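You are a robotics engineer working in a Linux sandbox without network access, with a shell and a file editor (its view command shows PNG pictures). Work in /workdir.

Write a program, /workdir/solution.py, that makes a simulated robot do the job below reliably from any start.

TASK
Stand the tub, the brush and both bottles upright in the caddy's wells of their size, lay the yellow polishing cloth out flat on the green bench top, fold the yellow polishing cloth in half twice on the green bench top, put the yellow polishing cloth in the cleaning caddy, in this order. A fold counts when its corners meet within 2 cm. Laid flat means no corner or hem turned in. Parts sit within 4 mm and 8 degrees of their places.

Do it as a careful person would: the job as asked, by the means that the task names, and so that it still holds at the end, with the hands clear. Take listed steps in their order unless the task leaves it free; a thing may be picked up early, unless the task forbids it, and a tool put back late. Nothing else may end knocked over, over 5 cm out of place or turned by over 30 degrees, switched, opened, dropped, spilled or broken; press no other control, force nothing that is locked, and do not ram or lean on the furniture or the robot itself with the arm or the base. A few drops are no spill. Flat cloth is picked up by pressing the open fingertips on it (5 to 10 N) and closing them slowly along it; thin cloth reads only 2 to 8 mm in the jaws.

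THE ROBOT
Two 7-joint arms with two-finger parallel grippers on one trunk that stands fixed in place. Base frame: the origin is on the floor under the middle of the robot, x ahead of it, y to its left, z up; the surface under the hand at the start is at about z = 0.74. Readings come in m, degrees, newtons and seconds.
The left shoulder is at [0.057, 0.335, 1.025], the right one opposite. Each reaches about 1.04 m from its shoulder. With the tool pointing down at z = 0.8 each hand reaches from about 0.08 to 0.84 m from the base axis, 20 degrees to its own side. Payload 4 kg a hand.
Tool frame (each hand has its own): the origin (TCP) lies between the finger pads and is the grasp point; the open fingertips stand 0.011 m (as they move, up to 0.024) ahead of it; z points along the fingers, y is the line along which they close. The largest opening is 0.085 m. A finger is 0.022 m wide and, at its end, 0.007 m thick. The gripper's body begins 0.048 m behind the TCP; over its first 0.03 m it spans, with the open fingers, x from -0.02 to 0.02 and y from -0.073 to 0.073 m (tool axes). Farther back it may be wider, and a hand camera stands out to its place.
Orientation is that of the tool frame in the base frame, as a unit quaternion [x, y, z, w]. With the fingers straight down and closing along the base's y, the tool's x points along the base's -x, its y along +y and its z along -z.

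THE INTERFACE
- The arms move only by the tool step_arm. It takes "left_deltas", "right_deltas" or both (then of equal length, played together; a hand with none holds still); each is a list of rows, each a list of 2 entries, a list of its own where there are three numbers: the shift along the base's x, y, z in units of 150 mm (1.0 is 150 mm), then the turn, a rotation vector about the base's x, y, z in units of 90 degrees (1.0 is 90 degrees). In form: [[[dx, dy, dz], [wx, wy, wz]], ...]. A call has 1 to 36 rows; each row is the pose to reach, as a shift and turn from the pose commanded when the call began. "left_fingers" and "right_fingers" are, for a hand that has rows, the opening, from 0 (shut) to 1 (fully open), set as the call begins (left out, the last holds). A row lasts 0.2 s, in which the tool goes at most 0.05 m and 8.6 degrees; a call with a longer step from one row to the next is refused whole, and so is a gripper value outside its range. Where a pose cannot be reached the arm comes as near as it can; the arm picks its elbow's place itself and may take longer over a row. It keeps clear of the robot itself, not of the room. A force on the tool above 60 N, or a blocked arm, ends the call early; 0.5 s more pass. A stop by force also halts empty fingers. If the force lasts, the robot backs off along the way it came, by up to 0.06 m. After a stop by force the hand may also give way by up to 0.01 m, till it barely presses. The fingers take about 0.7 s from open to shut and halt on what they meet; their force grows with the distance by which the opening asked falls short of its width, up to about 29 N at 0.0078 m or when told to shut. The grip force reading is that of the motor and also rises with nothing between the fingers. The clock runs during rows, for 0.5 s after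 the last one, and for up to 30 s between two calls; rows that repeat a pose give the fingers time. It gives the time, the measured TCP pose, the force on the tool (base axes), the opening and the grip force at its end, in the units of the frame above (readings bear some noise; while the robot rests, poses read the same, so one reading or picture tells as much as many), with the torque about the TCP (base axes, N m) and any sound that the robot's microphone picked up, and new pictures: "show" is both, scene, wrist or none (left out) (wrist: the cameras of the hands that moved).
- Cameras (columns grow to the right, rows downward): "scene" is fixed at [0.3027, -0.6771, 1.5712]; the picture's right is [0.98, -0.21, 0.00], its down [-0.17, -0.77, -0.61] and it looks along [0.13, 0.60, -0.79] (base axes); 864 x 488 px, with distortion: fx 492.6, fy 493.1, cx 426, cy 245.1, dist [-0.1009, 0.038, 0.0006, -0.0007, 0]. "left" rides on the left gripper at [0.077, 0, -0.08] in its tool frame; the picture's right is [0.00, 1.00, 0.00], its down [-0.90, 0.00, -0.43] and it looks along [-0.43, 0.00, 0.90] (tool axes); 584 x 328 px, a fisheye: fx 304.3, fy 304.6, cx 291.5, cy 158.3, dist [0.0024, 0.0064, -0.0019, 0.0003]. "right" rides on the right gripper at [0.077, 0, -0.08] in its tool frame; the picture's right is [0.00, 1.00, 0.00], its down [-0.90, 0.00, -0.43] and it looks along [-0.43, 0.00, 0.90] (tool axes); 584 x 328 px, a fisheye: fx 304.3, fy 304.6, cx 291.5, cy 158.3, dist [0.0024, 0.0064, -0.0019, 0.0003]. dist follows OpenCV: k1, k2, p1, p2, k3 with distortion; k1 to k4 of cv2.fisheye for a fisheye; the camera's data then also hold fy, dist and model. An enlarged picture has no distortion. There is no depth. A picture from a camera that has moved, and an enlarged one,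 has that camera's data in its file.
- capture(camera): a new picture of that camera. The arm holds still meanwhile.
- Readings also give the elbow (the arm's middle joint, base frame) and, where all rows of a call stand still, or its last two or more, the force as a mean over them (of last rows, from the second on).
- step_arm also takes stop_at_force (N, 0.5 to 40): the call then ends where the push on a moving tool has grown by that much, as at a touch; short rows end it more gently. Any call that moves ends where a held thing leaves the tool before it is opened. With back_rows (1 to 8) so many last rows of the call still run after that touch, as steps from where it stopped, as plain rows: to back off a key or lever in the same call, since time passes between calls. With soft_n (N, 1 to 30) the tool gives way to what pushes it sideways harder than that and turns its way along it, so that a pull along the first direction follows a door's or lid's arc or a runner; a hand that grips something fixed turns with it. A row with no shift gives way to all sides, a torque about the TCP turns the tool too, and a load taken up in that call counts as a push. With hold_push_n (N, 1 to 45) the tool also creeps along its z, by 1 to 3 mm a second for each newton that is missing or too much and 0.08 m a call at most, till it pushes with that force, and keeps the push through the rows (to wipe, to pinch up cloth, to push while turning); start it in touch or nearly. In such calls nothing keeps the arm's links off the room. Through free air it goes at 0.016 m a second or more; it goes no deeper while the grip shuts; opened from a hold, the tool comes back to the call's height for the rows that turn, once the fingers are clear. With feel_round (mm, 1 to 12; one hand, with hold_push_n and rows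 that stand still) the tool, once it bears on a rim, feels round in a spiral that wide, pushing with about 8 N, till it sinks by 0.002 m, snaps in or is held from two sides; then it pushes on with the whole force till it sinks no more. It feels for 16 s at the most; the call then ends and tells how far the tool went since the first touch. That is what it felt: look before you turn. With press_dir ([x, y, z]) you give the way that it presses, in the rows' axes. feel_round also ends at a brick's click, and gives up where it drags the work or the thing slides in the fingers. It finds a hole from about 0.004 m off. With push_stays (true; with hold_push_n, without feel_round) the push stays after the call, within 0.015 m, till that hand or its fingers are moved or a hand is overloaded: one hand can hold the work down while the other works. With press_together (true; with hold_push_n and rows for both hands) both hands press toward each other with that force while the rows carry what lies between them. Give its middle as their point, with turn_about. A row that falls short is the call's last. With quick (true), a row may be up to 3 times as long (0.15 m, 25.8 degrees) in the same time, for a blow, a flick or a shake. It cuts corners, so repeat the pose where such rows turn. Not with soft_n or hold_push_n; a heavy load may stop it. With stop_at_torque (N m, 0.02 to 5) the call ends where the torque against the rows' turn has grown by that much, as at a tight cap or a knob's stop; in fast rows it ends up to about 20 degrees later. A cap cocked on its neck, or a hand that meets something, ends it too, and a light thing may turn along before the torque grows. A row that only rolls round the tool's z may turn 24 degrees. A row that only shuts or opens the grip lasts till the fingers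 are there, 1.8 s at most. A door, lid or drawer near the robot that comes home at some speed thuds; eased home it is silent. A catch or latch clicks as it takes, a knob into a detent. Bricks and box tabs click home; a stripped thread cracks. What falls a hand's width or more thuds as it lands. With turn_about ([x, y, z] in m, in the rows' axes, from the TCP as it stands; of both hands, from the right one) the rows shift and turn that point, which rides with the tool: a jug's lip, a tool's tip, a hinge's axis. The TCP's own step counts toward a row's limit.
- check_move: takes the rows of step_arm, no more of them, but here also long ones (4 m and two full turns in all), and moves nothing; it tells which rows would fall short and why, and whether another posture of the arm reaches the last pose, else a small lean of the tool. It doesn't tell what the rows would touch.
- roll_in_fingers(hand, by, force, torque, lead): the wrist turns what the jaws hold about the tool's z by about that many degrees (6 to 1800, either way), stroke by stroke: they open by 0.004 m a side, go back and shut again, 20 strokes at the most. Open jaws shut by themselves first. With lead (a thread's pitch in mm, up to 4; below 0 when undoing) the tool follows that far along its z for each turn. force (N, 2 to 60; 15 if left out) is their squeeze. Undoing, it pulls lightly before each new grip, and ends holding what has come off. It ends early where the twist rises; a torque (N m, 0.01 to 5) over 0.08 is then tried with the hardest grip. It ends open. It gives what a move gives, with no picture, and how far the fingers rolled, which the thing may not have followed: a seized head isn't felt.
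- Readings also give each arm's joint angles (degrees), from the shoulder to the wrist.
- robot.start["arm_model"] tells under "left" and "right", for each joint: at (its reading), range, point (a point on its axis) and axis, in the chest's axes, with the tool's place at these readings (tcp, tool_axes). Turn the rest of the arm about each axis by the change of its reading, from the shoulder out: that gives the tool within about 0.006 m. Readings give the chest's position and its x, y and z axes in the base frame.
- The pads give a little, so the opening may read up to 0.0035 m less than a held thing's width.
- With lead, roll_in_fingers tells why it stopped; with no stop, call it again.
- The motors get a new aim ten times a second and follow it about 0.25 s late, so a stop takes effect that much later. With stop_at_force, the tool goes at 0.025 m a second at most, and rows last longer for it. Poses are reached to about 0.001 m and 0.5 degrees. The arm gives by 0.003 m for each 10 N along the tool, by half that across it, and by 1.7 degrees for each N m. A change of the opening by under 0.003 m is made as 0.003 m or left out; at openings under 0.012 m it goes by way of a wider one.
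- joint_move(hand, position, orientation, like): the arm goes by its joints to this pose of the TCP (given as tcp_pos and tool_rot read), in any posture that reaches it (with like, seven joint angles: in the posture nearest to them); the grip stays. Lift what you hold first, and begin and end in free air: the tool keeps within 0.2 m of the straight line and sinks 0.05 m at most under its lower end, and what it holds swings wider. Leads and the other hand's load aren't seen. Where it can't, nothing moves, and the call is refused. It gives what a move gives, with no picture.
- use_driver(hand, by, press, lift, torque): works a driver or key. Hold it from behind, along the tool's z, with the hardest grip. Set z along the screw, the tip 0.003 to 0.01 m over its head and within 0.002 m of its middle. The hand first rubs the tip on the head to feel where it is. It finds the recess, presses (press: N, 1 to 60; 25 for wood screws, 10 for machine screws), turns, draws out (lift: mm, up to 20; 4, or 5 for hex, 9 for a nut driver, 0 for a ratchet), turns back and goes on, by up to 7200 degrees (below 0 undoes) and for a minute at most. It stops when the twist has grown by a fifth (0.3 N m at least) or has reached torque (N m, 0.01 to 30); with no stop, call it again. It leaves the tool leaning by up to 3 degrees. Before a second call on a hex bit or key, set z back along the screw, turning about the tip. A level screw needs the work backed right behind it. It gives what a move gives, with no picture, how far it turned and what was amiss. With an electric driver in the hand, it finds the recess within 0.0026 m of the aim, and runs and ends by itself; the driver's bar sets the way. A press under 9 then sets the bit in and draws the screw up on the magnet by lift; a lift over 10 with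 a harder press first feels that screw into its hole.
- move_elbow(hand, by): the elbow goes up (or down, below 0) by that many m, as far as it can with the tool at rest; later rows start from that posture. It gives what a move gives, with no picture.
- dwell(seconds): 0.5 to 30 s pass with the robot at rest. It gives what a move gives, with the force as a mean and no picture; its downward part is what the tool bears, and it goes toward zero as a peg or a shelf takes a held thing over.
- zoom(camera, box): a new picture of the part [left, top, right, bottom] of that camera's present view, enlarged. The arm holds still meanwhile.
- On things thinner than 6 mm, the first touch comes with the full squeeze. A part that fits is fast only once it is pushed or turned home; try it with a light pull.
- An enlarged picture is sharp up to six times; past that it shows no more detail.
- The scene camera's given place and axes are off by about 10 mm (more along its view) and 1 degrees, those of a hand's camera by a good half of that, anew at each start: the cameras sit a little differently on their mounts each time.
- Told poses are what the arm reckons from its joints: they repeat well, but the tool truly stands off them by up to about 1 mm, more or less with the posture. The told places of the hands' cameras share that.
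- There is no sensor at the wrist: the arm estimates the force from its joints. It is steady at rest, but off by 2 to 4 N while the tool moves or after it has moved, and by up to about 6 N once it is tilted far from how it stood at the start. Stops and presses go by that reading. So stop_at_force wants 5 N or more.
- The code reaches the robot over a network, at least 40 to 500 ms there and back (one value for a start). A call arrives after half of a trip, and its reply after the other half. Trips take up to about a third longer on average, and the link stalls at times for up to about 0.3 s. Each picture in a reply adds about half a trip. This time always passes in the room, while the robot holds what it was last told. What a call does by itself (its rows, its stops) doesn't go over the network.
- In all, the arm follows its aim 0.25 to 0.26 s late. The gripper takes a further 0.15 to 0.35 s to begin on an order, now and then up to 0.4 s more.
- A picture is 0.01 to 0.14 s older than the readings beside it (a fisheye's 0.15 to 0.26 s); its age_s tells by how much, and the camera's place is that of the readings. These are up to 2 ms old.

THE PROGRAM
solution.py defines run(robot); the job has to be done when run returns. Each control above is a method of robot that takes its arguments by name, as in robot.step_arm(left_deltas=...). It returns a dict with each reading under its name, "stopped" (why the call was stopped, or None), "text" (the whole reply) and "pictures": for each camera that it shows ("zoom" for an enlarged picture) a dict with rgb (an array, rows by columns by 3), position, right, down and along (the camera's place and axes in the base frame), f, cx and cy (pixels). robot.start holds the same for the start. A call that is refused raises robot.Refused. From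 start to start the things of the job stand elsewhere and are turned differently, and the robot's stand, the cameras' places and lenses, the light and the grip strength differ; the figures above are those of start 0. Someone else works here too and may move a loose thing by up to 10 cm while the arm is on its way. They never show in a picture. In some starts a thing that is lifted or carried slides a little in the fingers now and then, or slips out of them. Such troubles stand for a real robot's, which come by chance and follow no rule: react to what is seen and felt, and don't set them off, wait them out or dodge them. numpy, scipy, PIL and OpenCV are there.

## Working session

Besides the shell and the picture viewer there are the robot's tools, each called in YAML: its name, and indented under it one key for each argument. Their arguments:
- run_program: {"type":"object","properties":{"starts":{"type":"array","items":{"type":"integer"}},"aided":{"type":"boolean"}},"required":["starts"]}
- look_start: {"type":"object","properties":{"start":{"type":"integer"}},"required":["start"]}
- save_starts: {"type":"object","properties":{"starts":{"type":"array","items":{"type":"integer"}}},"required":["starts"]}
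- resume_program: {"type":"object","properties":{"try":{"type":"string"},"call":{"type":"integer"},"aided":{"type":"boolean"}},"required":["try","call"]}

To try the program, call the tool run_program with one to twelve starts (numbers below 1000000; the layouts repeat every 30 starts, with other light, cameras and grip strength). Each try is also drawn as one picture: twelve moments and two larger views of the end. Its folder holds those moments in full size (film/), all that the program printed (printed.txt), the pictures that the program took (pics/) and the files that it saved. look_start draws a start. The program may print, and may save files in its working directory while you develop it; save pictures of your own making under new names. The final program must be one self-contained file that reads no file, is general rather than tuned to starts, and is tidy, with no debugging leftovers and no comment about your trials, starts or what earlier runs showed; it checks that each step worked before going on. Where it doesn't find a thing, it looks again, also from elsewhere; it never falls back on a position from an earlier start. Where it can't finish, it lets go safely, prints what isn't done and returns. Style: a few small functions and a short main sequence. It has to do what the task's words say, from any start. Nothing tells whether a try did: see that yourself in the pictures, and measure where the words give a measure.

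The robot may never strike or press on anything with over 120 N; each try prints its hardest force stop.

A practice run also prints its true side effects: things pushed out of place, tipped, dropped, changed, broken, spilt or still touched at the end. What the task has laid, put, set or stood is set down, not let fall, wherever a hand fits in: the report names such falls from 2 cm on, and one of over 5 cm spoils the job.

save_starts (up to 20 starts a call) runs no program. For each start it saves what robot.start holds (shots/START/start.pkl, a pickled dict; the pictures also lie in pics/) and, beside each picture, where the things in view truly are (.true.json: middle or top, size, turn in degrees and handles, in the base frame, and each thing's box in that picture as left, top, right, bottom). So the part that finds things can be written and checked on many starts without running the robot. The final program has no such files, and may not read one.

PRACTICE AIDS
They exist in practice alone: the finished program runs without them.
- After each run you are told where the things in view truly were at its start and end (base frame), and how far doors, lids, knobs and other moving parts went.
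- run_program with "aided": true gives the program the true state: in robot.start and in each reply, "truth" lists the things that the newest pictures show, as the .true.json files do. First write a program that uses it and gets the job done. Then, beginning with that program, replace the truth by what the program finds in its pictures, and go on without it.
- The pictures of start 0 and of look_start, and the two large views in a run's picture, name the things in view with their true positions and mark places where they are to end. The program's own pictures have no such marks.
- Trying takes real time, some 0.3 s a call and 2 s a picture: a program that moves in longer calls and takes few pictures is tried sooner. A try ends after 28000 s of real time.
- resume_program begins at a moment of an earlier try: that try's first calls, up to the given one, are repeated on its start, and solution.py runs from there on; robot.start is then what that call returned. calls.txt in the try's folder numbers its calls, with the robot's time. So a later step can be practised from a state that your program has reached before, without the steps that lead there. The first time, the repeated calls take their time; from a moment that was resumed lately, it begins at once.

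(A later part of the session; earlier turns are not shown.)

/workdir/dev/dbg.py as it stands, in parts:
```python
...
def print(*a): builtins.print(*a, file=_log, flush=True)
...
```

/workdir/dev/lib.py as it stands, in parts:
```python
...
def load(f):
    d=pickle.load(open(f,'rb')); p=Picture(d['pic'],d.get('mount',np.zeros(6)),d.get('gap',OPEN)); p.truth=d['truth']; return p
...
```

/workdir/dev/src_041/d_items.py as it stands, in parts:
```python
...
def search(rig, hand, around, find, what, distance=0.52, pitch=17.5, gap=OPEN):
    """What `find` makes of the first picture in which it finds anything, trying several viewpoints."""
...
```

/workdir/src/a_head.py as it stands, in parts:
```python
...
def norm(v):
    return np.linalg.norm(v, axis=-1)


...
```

View /workdir/pics/v.png

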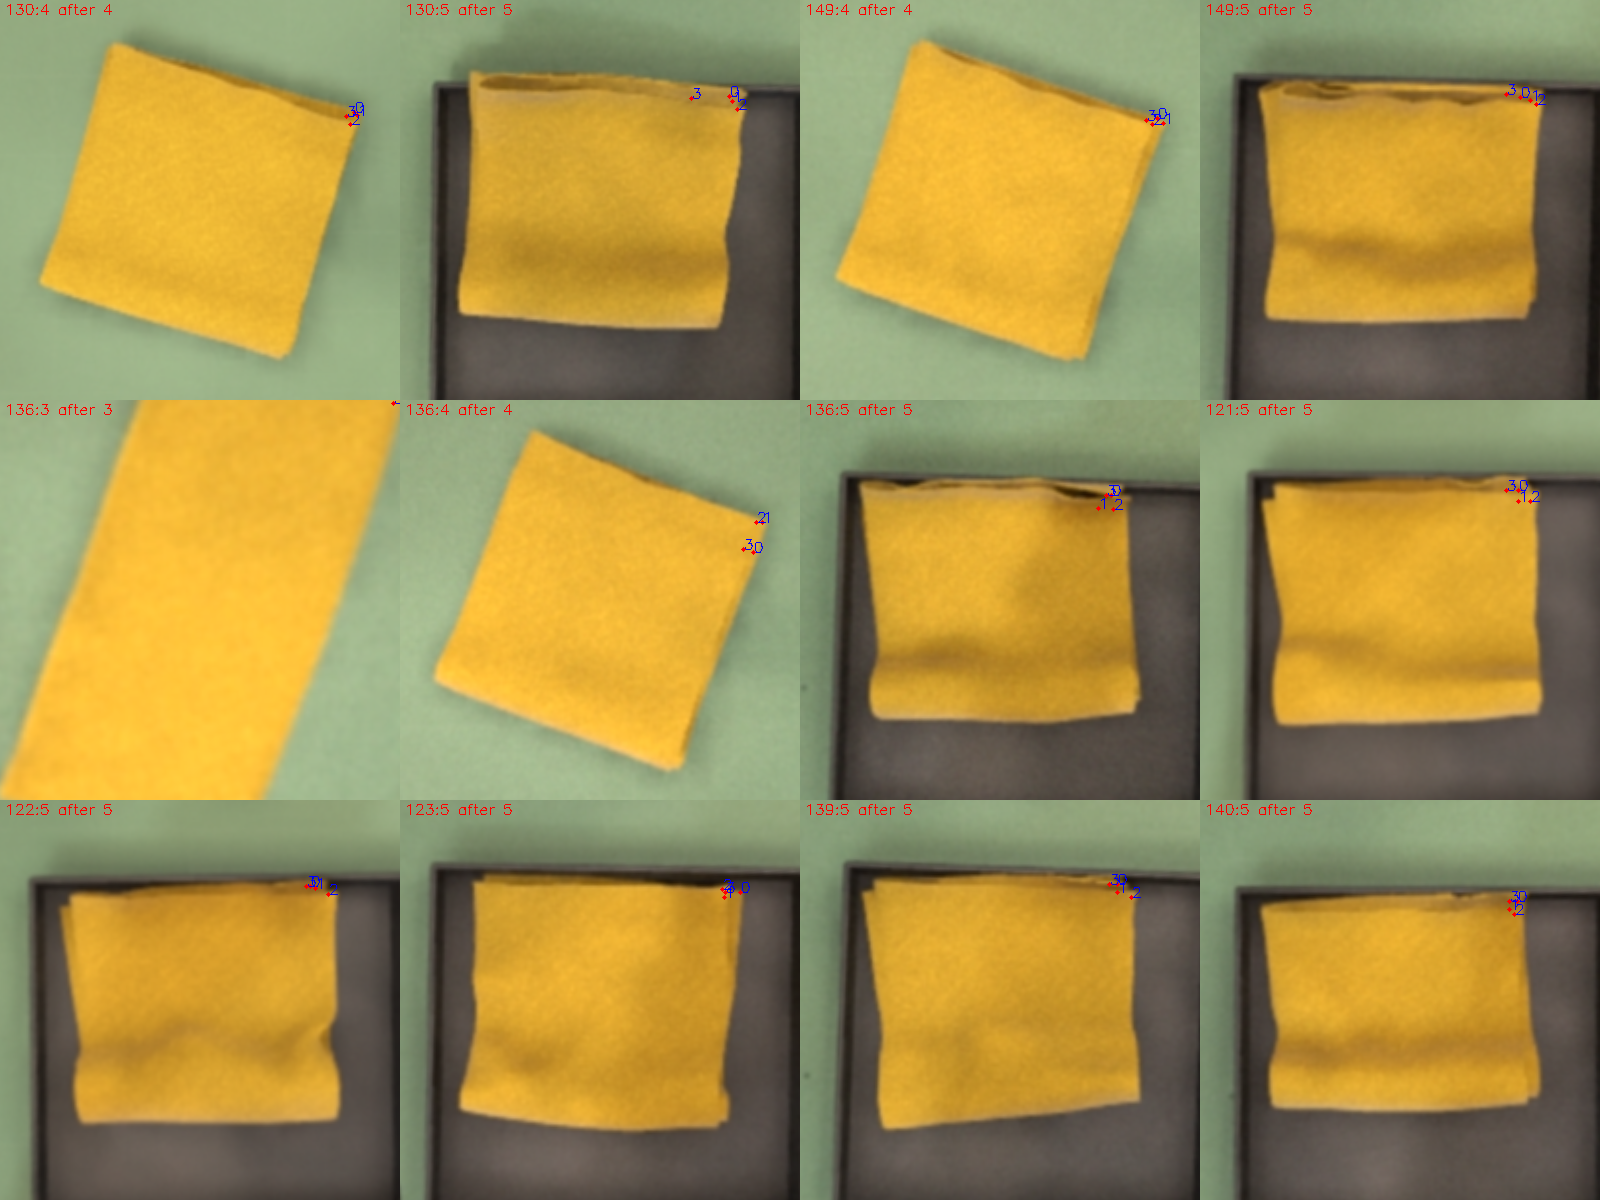

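```bash
cd /workdir; cat > dev/t_tr.py <<'E'
# corner trace from fold 1 on, in the strip's frame
import re,glob,sys,numpy as np
for d in sorted(glob.glob(f'/workdir/runs/{sys.argv[1]}_start*'),key=lambda d:int(d.split('start')[1])):
    if len(sys.argv)>2 and d.split('start')[1] not in sys.argv[2].split(','): continue
    T=open(d+'/log.txt').read(); i=T.rfind('RESULT after 3')
    if i<0: continue
    L=T[T.rfind(' pic ',0,i)-5:].split('\n'); a=None; print('==',d.split('start')[1]); last=None
    for l in L:
        m=re.search(r"pic \d+ \w+ \['(\w+)'.*?(\[\[.*?\]\])",l)
        if m:
            C=np.array(eval(m[2]))
            if a is None: a=C[0]+C[3]-C[1]-C[2]; a[2]=0; a/=np.linalg.norm(a); v=np.array([-a[1],a[0],0]); o=(C[0]+C[3])/2
            if last is not None and np.abs(C-last).max()<.0015: continue
            last=C; D=C[[0,3,2,1]]-o
            print('  ',m[1].ljust(11),'a',np.int32(np.round(1000*D@a)),'v',np.int32(np.round(1000*D@v)),'z',np.int32(np.round(1000*(C[[0,3,2,1],2]-.74))),'max %d'%(1000*max(np.linalg.norm(p-q) for p in C for q in C)))
        m=re.search(r"\['(\w+)', '(\w+)'\] s \| l \[(.*?)\] F(\[.*?\]) (g\S+).*\| r \[(.*?)\] F(\[.*?\]) (g\S+)",l)
        if m and a is not None and 'fold_again' in m[1]+m[2] and '-v' in sys.argv:
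            H=np.array([m[3].split(),m[6].split()],float)-o; print('        ',m[1],np.int32(1000*H@a),np.int32(1000*H@v),np.int32(1000*(H[:,2]+o[2]-.764)),m[4],m[7],m[5],m[8])
        if 'after 4' in l and '-4' in sys.argv: break
E
python3 dev/t_tr.py 042 121,122,123,130,134,136,138,139,140,145,149 -4;  python3 dev/t_tr.py 042 136,121 -v -4
```

```text
== 121
   search      a [   2   -2 -320 -315] v [-2  2  2 -2] z [1 1 1 1] max 322
   far_corner  a [ -18  -20 -134  -94] v [-11  -5  72  15] z [ 1  1  6 64] max 143
   search      a [-4 -6 -7  0] v [-12  -5  -6 -10] z [ 1  1 18 13] max 18
== 122
   search      a [   2   -2 -320 -314] v [-2  2  0  0] z [1 1 2 3] max 321
   far_corner  a [ -15  -18 -102  -99] v [-9 -5  0  3] z [ 1  1 51 60] max 103
   search      a [-13 -16 -17 -16] v [-11  -7 -12 -11] z [ 3  1 13 12] max 12
== 123
   search      a [   2   -2 -316 -315] v [-3  3  4 -4] z [1 1 7 4] max 318
   far_corner  a [-17 -21 -97 -96] v [-13  -7   6   8] z [ 1  1 64 71] max 107
   search      a [ -9 -13 -12 -16] v [-15  -9 -14 -16] z [ 2  1 12  5] max 12
== 130
   search      a [   2   -2 -318 -314] v [-2  2  1 -1] z [1 1 1 1] max 319
   far_corner  a [ -14  -18 -161  -99] v [-8 -4 78  2] z [ 1  1 16 67] max 171
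   search      a [ 1 -3 -7  0] v [-6 -2 -7 -9] z [ 3  1 15 14] max 15
== 134
   search      a [   1   -1 -318 -315] v [-4  4  2 -2] z [4 1 1 1] max 318
   far_corner  a [-20 -19 -96 -97] v [-15  -8  -5  -6] z [ 4  1 52 57] max 95
   search      a [ -9  -8 -10  -5] v [-20 -13 -16 -17] z [ 3  1 12 13] max 12
== 136
   search      a [   2   -2 -322 -315] v [-2  2  1 -1] z [1 1 1 1] max 324
   far_corner  a [-19 -20 -97 -96] v [-4  1  4  2] z [ 1  1 55 58] max 95
   search      a [-17 -17   2   3] v [-5  1  0 -4] z [ 3  1 12 11] max 23
== 138
   search      a [   2   -2 -318 -314] v [-2  2  3 -3] z [1 1 5 4] max 319
   far_corner  a [ -12  -16 -140  -97] v [ 0  4 46  4] z [ 1  1  7 58] max 136
   search      a [-11 -16 -21 -15] v [-1  4  5 -1] z [ 3  1 11 15] max 14
== 139
   search      a [   1   -1 -320 -314] v [-3  3  1 -1] z [1 1 1 1] max 321
   far_corner  a [-21 -20 -95 -95] v [-3  1  4  3] z [ 1  1 54 59] max 94
   search      a [-19 -18 -19 -18] v [-4  2  2 -1] z [ 2  1 16 17] max 16
== 140
   search      a [   3   -3 -319 -315] v [-3  3  3 -3] z [1 1 1 1] max 322
   far_corner  a [-14 -19 -95 -95] v [-11  -5   6  -3] z [ 1  1 52 58] max 99
   search      a [ -5 -12 -14  -9] v [-12  -6  -7 -12] z [ 3  1 13 17] max 17
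== 145
   search      a [   2   -2 -318 -315] v [-3  3  3 -3] z [1 1 1 1] max 319
   far_corner  a [-14 -17 -94 -94] v [-7 -2  6 -2] z [ 1  1 52 59] max 98
   search      a [-10 -12 -21 -14] v [ -8  -3  -6 -12] z [ 2  1 15 17] max 18
== 149
   search      a [   2   -2 -316 -316] v [-3  3  3 -3] z [1 1 3 1] max 318
   far_corner  a [-14 -17 -94 -95] v [-6  0  2 -1] z [ 1  1 53 57] max 98
   search      a [ -8 -11 -12  -9] v [ -5   1  -4 -10] z [ 2  1 12 12] max 15
== 121
   search      a [   2   -2 -320 -315] v [-2  2  2 -2] z [1 1 1 1] max 322
         pinch [-298 -297] [132  12] [3 3] [-1.8,-0.8,-0.5] [-0.3,-0.3,0.7] g39.6/0 g39.6/0
         pinch [-297 -297] [132  12] [0 0] [-2.6,1.6,8.1] [-1.6,-1.5,7.9] g40.1/1 g40.1/2
         pinch [-295 -295] [131  14] [1 2] [-0.7,-1.1,7.9] [0.6,-0.4,8.1] g7.2/24 g3.6/10
         pinch [-298 -297] [133  12] [ 7 11] [-0.7,-0.6,-1.4] [0.3,1.0,-1.0] g6.7/22 g2.9/7
         carry [-95 -93] [136  14] [54 53] [-0.4,-1.9,-1.0] [0.4,0.3,0.8] g6.7/23 g2.9/6
   far_corner  a [ -18  -20 -134  -94] v [-11  -5  72  15] z [ 1  1  6 64] max 143
         carry [-61 -57] [124   2] [20 21] [-1.2,-1.0,-1.3] [0.1,-0.1,-0.1] g6.7/22 g2.9/6
         fold_again [-61 -57] [124   2] [20 21] [-1.0,-0.7,-1.3] [0.0,-0.4,-0.3] g60.7/0 g60.0/0
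         fold_again [-62 -57] [125   3] [64 65] [-1.2,-0.2,-1.5] [-1.3,0.2,-0.7] g60.7/0 g60.0/0
         stroke [-70 -69] [130   2] [47 45] [-0.6,0.0,-1.2] [-0.2,-0.4,-0.2] g0.0/32 g0.0/33
         stroke [-13  -4] [126   3] [48 49] [-1.1,0.4,-0.4] [0.0,0.3,0.7] g0.0/33 g0.0/33
   search      a [-4 -6 -7  0] v [-12  -5  -6 -10] z [ 1  1 18 13] max 18
== 136
   search      a [   2   -2 -322 -315] v [-2  2  1 -1] z [1 1 1 1] max 324
         pinch [-301 -300] [131  12] [3 2] [0.8,0.2,0.4] [0.5,0.1,0.8] g39.6/0 g40.5/0
         pinch [-300 -300] [131  12] [0 0] [0.6,1.3,7.6] [-0.1,-0.9,8.4] g40.0/1 g40.7/0
         pinch [-299 -300] [130  13] [2 2] [0.1,-1.4,8.4] [0.8,1.3,8.4] g4.8/44 g7.9/33
         pinch [-302 -300] [130  12] [ 9 12] [-0.6,-2.0,-0.2] [1.5,1.4,1.6] g4.4/43 g7.7/32
         carry [-97 -95] [133  13] [53 53] [-1.2,0.1,1.0] [1.4,0.5,0.5] g4.4/44 g3.5/43
   far_corner  a [-19 -20 -97 -96] v [-4  1  4  2] z [ 1  1 55 58] max 95
         carry [-61 -60] [129   9] [21 19] [0.0,-0.1,0.3] [1.2,1.0,1.1] g4.4/44 g3.5/44
         fold_again [-61 -60] [130   9] [20 20] [0.2,0.0,0.1] [1.1,0.4,0.5] g60.5/0 g60.5/0
         fold_again [-62 -60] [130  10] [65 64] [1.1,-0.7,-1.3] [1.3,0.8,0.7] g60.5/0 g60.5/0
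         stroke [-72 -71] [129   8] [44 45] [0.8,0.9,0.0] [0.1,0.0,0.1] g0.0/35 g0.0/31
         stroke [-9 -8] [143  10] [52 49] [-1.2,0.4,-2.5] [-0.3,1.1,1.0] g0.0/35 g0.0/32
   search      a [-17 -17   2   3] v [-5  1  0 -4] z [ 3  1 12 11] max 23
```

```bash
cd /workdir; python3 dev/t_tr.py 042 121,122,123,130,134,136,138,139,140,145,149 | grep -A1 "==\|stow " | grep -v "^--\|search  *a \[ *[0-9]  *-[0-9] -3"; for s in 130 149 138; do awk '/RESULT after 4/{f=1} /RESULT after 5/{f=0} f' runs/042_start$s/log.txt | grep "stow'\|'stow," | cut -c1-270; done;  cat > /tmp/s.py <<'E'
import re,glob,pickle,cv2,numpy as np
ims=[]
for s in (130,149,138,121,123,139):
    im=pickle.load(open(glob.glob(f'/workdir/runs/042_start{s}/*_stow.pkl')[0],'rb'))['pic']['rgb'][:,:,::-1]
    im=cv2.resize(im[100:328,130:450],(533,380),interpolation=cv2.INTER_CUBIC); cv2.putText(im,str(s),(4,14),0,.5,(0,0,255),1); ims.append(np.uint8(255*(im/255)**.7))
cv2.imwrite('/workdir/pics/v.png',np.vstack([np.hstack(ims[:3]),np.hstack(ims[3:])]))
E
python3 /tmp/s.py
```

```text
== 121
   stow        a [-195 -199 -202 -202] v [378 384 367 377] z [31 22 29 38] max 18
   search      a [-196 -199 -200 -203] v [378 384 368 375] z [29 20 26 36] max 18
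== 122
   stow        a [-160 -161 -161 -161] v [384 387 371 381] z [25 21 21 30] max 16
   search      a [-159 -160 -160 -159] v [382 385 370 379] z [23 20 20 28] max 14
== 123
   stow        a [-105 -107 -106 -111] v [384 393 398 395] z [ 6  5 20 12] max 19
   search      a [-100 -103 -102 -106] v [385 393 396 393] z [ 6  5 20 11] max 17
== 130
   stow        a [-200 -210 -206 -203] v [357 380 348 354] z [30  5 16 32] max 38
   search      a [-201 -210 -207 -203] v [358 380 350 355] z [29  5 16 32] max 37
== 134
   stow        a [-193 -196 -201 -195] v [365 376 361 373] z [22 22 19 30] max 17
   search      a [-193 -197 -200 -195] v [366 378 363 374] z [20 21 17 29] max 17
== 136
   stow        a [-196 -197 -203 -205] v [378 379 372 382] z [29 23 38 47] max 25
   search      a [-196 -197 -204 -206] v [377 379 373 381] z [28 21 38 45] max 25
== 138
   stow        a [-152 -153 -158 -156] v [384 386 382 387] z [30 24 23 36] max 14
   search      a [-153 -153 -158 -155] v [385 387 383 387] z [28 22 22 34] max 13
== 139
   stow        a [-103 -105 -111 -111] v [403 408 390 400] z [26 23 24 34] max 19
   search      a [-103 -105 -107 -108] v [403 408 392 401] z [25 22 23 32] max 16
== 140
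   stow        a [-155 -157 -164 -162] v [415 420 414 418] z [29 24 22 37] max 15
== 145
   stow        a [-154 -155 -163 -159] v [381 385 372 379] z [26 22 22 32] max 15
== 149
   stow        a [-104 -105 -105 -104] v [394 403 383 386] z [28 27 17 31] max 22
#176 916s t=450.6 ['pinch', 'stow'] s | l [ 0.5255 -0.0139  0.7598] F[-0.3,1.8,1.8] g84.8/0 q[23,57,-27,76,28,54,-130] | r [ 0.493  -0.1299  0.7599] F[-1.2,0.2,-1.2] g85.3/0 q[24,44,-1,100,2,35,-132]
#177 922s t=452.3 ['pinch', 'stow'] s | l [ 0.5266 -0.014   0.7527] F[0.1,1.2,6.1] g85.5/2 q[23,58,-26,76,28,52,-130] | r [ 0.4969 -0.1303  0.752 ] F[1.5,-1.3,6.7] g86.3/4 q[25,45,0,101,2,33,-132]
#178 946s t=456.5 ['pinch', 'stow'] s | l [ 0.5288 -0.0158  0.7667] F[2.4,0.0,9.5] g12.5/40 q[23,56,-26,76,28,53,-130] | r [ 0.4942 -0.1267  0.7679] F[-4.3,2.5,12.7] g8.3/40 q[24,44,-1,100,1,36,-131]
#179 954s t=457.6 ['pinch', 'stow'] s | l [ 0.5248 -0.0141  0.7696] F[1.2,-1.9,-1.1] g11.7/40 q[23,56,-26,76,27,54,-130] | r [ 0.4932 -0.1292  0.7728] F[-1.0,2.3,-1.9] g8.1/38 q[24,43,-1,100,1,37,-131]
#180 993s t=464.0 ['carry', 'stow'] s | l [0.5558 0.3663 0.922 ] F[-0.1,-0.9,0.4] g11.7/40 q[-14,25,-20,104,27,40,-113] | r [0.5541 0.2474 0.923 ] F[-2.0,5.4,-3.0] g8.1/39 q[52,59,-2,35,11,70,-144]
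#181 1018s t=467.9 ['carry', 'stow'] s | l [0.4524 0.3733 0.7826] F[-0.6,0.0,-2.2] g11.7/40 q[-34,36,-24,129,27,5,-100] | r [0.4524 0.2529 0.7815] F[-1.1,1.6,0.1] g8.1/38 q[64,70,4,36,13,74,-158]
#182 pic 40 right ['stow', 'stow_cloth'] [[0.541, 0.23, 0.77], [0.538, 0.228, 0.772], [0.533, 0.224, 0.756], [0.54, 0.255, 0.745]] 0.796 0.18
#183 1031s t=470.9 ['stow', 'stow_cloth'] s | l [0.4529 0.3733 0.7828] F[-0.5,1.7,-1.6] g40.0/0 q[-34,36,-24,129,27,6,-100] | r [0.4524 0.2529 0.782 ] F[-1.1,0.9,-0.3] g40.0/0 q[64,70,4,36,13,74,-158]
#184 1036s t=472.2 ['stow', 'stow_cloth'] s | l [0.4527 0.3744 0.7988] F[-2.8,1.8,-0.6] g39.5/0 q[-36,34,-28,128,26,9,-99] | r [0.4521 0.2525 0.7982] F[-1.6,1.5,-1.6] g40.0/0 q[64,69,4,36,13,76,-157]
#185 1042s t=474.4 ['stow', 'stow_cloth'] s | l [0.4027 0.3737 0.7988] F[-0.3,2.0,-0.8] g39.5/0 q[-39,31,-27,137,26,3,-98] | r [0.4021 0.2528 0.7977] F[-0.6,0.7,-1.9] g40.0/0 q[69,65,5,45,13,71,-162]
#173 891s t=439.1 ['pinch', 'stow'] s | l [ 0.525  -0.0409  0.7593] F[0.3,0.1,1.4] g85.2/0 q[31,57,-15,72,15,53,-121] | r [ 0.4883 -0.1551  0.7592] F[-1.2,-0.4,-1.1] g84.8/0 q[21,43,-2,103,3,34,-132]
#174 894s t=440.8 ['pinch', 'stow'] s | l [ 0.5261 -0.0412  0.753 ] F[-1.7,0.8,6.3] g85.5/0 q[31,57,-14,73,16,52,-121] | r [ 0.4916 -0.1554  0.7519] F[-0.4,-1.2,7.0] g86.4/3 q[22,44,-1,104,3,32,-133]
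#175 917s t=445.3 ['pinch', 'stow'] s | l [ 0.5277 -0.0425  0.767 ] F[0.6,-0.5,11.4] g10.4/28 q[31,56,-14,72,15,53,-121] | r [ 0.4895 -0.1523  0.7677] F[-3.5,-0.5,13.6] g12.0/27 q[22,42,-2,103,3,34,-132]
#176 922s t=446.3 ['pinch', 'stow'] s | l [ 0.5245 -0.0401  0.7711] F[-0.3,-1.1,-0.2] g9.6/27 q[31,56,-14,72,15,54,-121] | r [ 0.4886 -0.1555  0.7722] F[-0.4,-0.1,-1.2] g12.0/28 q[21,42,-2,103,2,35,-132]
#177 952s t=452.5 ['carry', 'stow'] s | l [0.656  0.3306 0.9214] F[-0.3,0.2,0.9] g7.2/20 q[3,31,-2,97,23,30,-114] | r [0.6557 0.2104 0.9212] F[-0.8,-0.1,-0.2] g12.0/27 q[47,61,0,36,14,61,-140]
#178 975s t=456.5 ['carry', 'stow'] s | l [0.5538 0.3381 0.7835] F[0.7,-1.0,1.2] g7.2/20 q[-22,40,-19,118,18,4,-97] | r [0.5537 0.2172 0.7833] F[0.2,-0.2,-1.1] g12.0/28 q[58,71,5,37,19,68,-155]
#179 pic 39 right ['stow', 'stow_cloth'] [[0.646, 0.197, 0.768], [0.644, 0.19, 0.771], [0.641, 0.187, 0.757], [0.648, 0.206, 0.767]] 0.8 0.18
#180 989s t=459.1 ['stow', 'stow_cloth'] s | l [0.5539 0.338  0.7834] F[0.4,-0.9,1.2] g40.4/0 q[-21,40,-19,117,18,5,-97] | r [0.5536 0.2171 0.7832] F[0.1,-0.4,-1.1] g40.0/0 q[58,71,5,37,19,68,-155]
#181 994s t=460.3 ['stow', 'stow_cloth'] s | l [0.554  0.3375 0.7994] F[-0.9,-1.3,0.0] g40.4/0 q[-23,38,-21,117,17,7,-97] | r [0.5534 0.2171 0.7991] F[-0.6,-0.2,-2.5] g40.0/0 q[58,70,5,36,19,69,-154]
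#182 1001s t=462.3 ['stow', 'stow_cloth'] s | l [0.504  0.3386 0.7995] F[1.0,-0.7,-0.1] g40.4/0 q[-24,35,-20,126,16,1,-96] | r [0.5029 0.2165 0.7997] F[0.0,0.6,-2.0] g40.0/0 q[63,64,6,48,19,64,-160]
#173 914s t=405.2 ['pinch', 'stow'] s | l [ 0.5249 -0.0796  0.7602] F[0.2,0.7,0.2] g85.3/0 q[32,60,-20,65,20,58,-124] | r [ 0.485  -0.1919  0.7596] F[2.1,0.1,0.7] g84.9/0 q[17,42,-1,106,2,32,-129]
#174 918s t=406.6 ['pinch', 'stow'] s | l [ 0.5267 -0.0802  0.7525] F[1.0,0.2,7.3] g85.9/2 q[32,60,-19,66,21,55,-125] | r [ 0.487  -0.1924  0.7532] F[2.1,-1.9,6.0] g85.9/2 q[18,43,-1,107,2,30,-129]
#175 949s t=412.3 ['pinch', 'stow'] s | l [ 0.5271 -0.0824  0.7679] F[1.2,-0.7,10.1] g10.5/23 q[33,59,-19,65,20,57,-124] | r [ 0.4855 -0.1907  0.7681] F[-0.9,1.2,9.4] g12.4/21 q[17,41,-1,106,1,32,-128]
#176 955s t=413.2 ['pinch', 'stow'] s | l [ 0.5248 -0.0811  0.7743] F[0.8,-2.7,3.6] g8.1/17 q[33,59,-19,65,20,58,-124] | r [ 0.4841 -0.1915  0.7756] F[-0.1,0.9,0.2] g11.5/19 q[17,40,-1,106,1,34,-128]
#177 996s t=419.3 ['carry', 'stow'] s | l [0.6167 0.2832 0.9201] F[1.3,-3.3,0.9] g6.5/14 q[2,35,-13,84,21,55,-113] | r [0.6137 0.1645 0.9237] F[0.0,0.7,0.3] g11.5/19 q[41,59,-4,35,5,74,-133]
#178 1023s t=423.0 ['carry', 'stow'] s | l [0.5162 0.2918 0.7803] F[0.9,-1.9,2.6] g6.5/14 q[-16,42,-22,108,13,29,-100] | r [0.5124 0.1725 0.7791] F[1.7,2.4,2.0] g11.2/19 q[51,70,-1,36,9,78,-145]
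#179 pic 39 right ['stow', 'stow_cloth'] [[0.597, 0.158, 0.77], [0.595, 0.162, 0.776], [0.591, 0.158, 0.763], [0.597, 0.16, 0.764]] 0.79 0.16
#180 1036s t=424.9 ['stow', 'stow_cloth'] s | l [0.5153 0.292  0.7792] F[-0.5,-0.1,-0.1] g40.3/0 q[-16,42,-22,108,13,29,-100] | r [0.5127 0.172  0.7791] F[1.0,0.9,1.9] g40.3/0 q[51,70,-1,37,9,78,-145]
#181 1041s t=425.9 ['stow', 'stow_cloth'] s | l [0.5154 0.2919 0.7951] F[-0.2,-0.1,-1.4] g40.3/0 q[-16,40,-23,107,12,31,-100] | r [0.5126 0.1719 0.7949] F[0.9,1.2,0.8] g40.3/0 q[51,68,-1,36,9,80,-144]
#182 1051s t=427.8 ['stow', 'stow_cloth'] s | l [0.4657 0.2935 0.7949] F[-1.1,0.8,0.0] g40.3/0 q[-17,36,-22,117,12,26,-100] | r [0.4631 0.1738 0.7946] F[0.2,0.0,2.0] g40.3/0 q[55,63,-1,48,9,73,-149]
```

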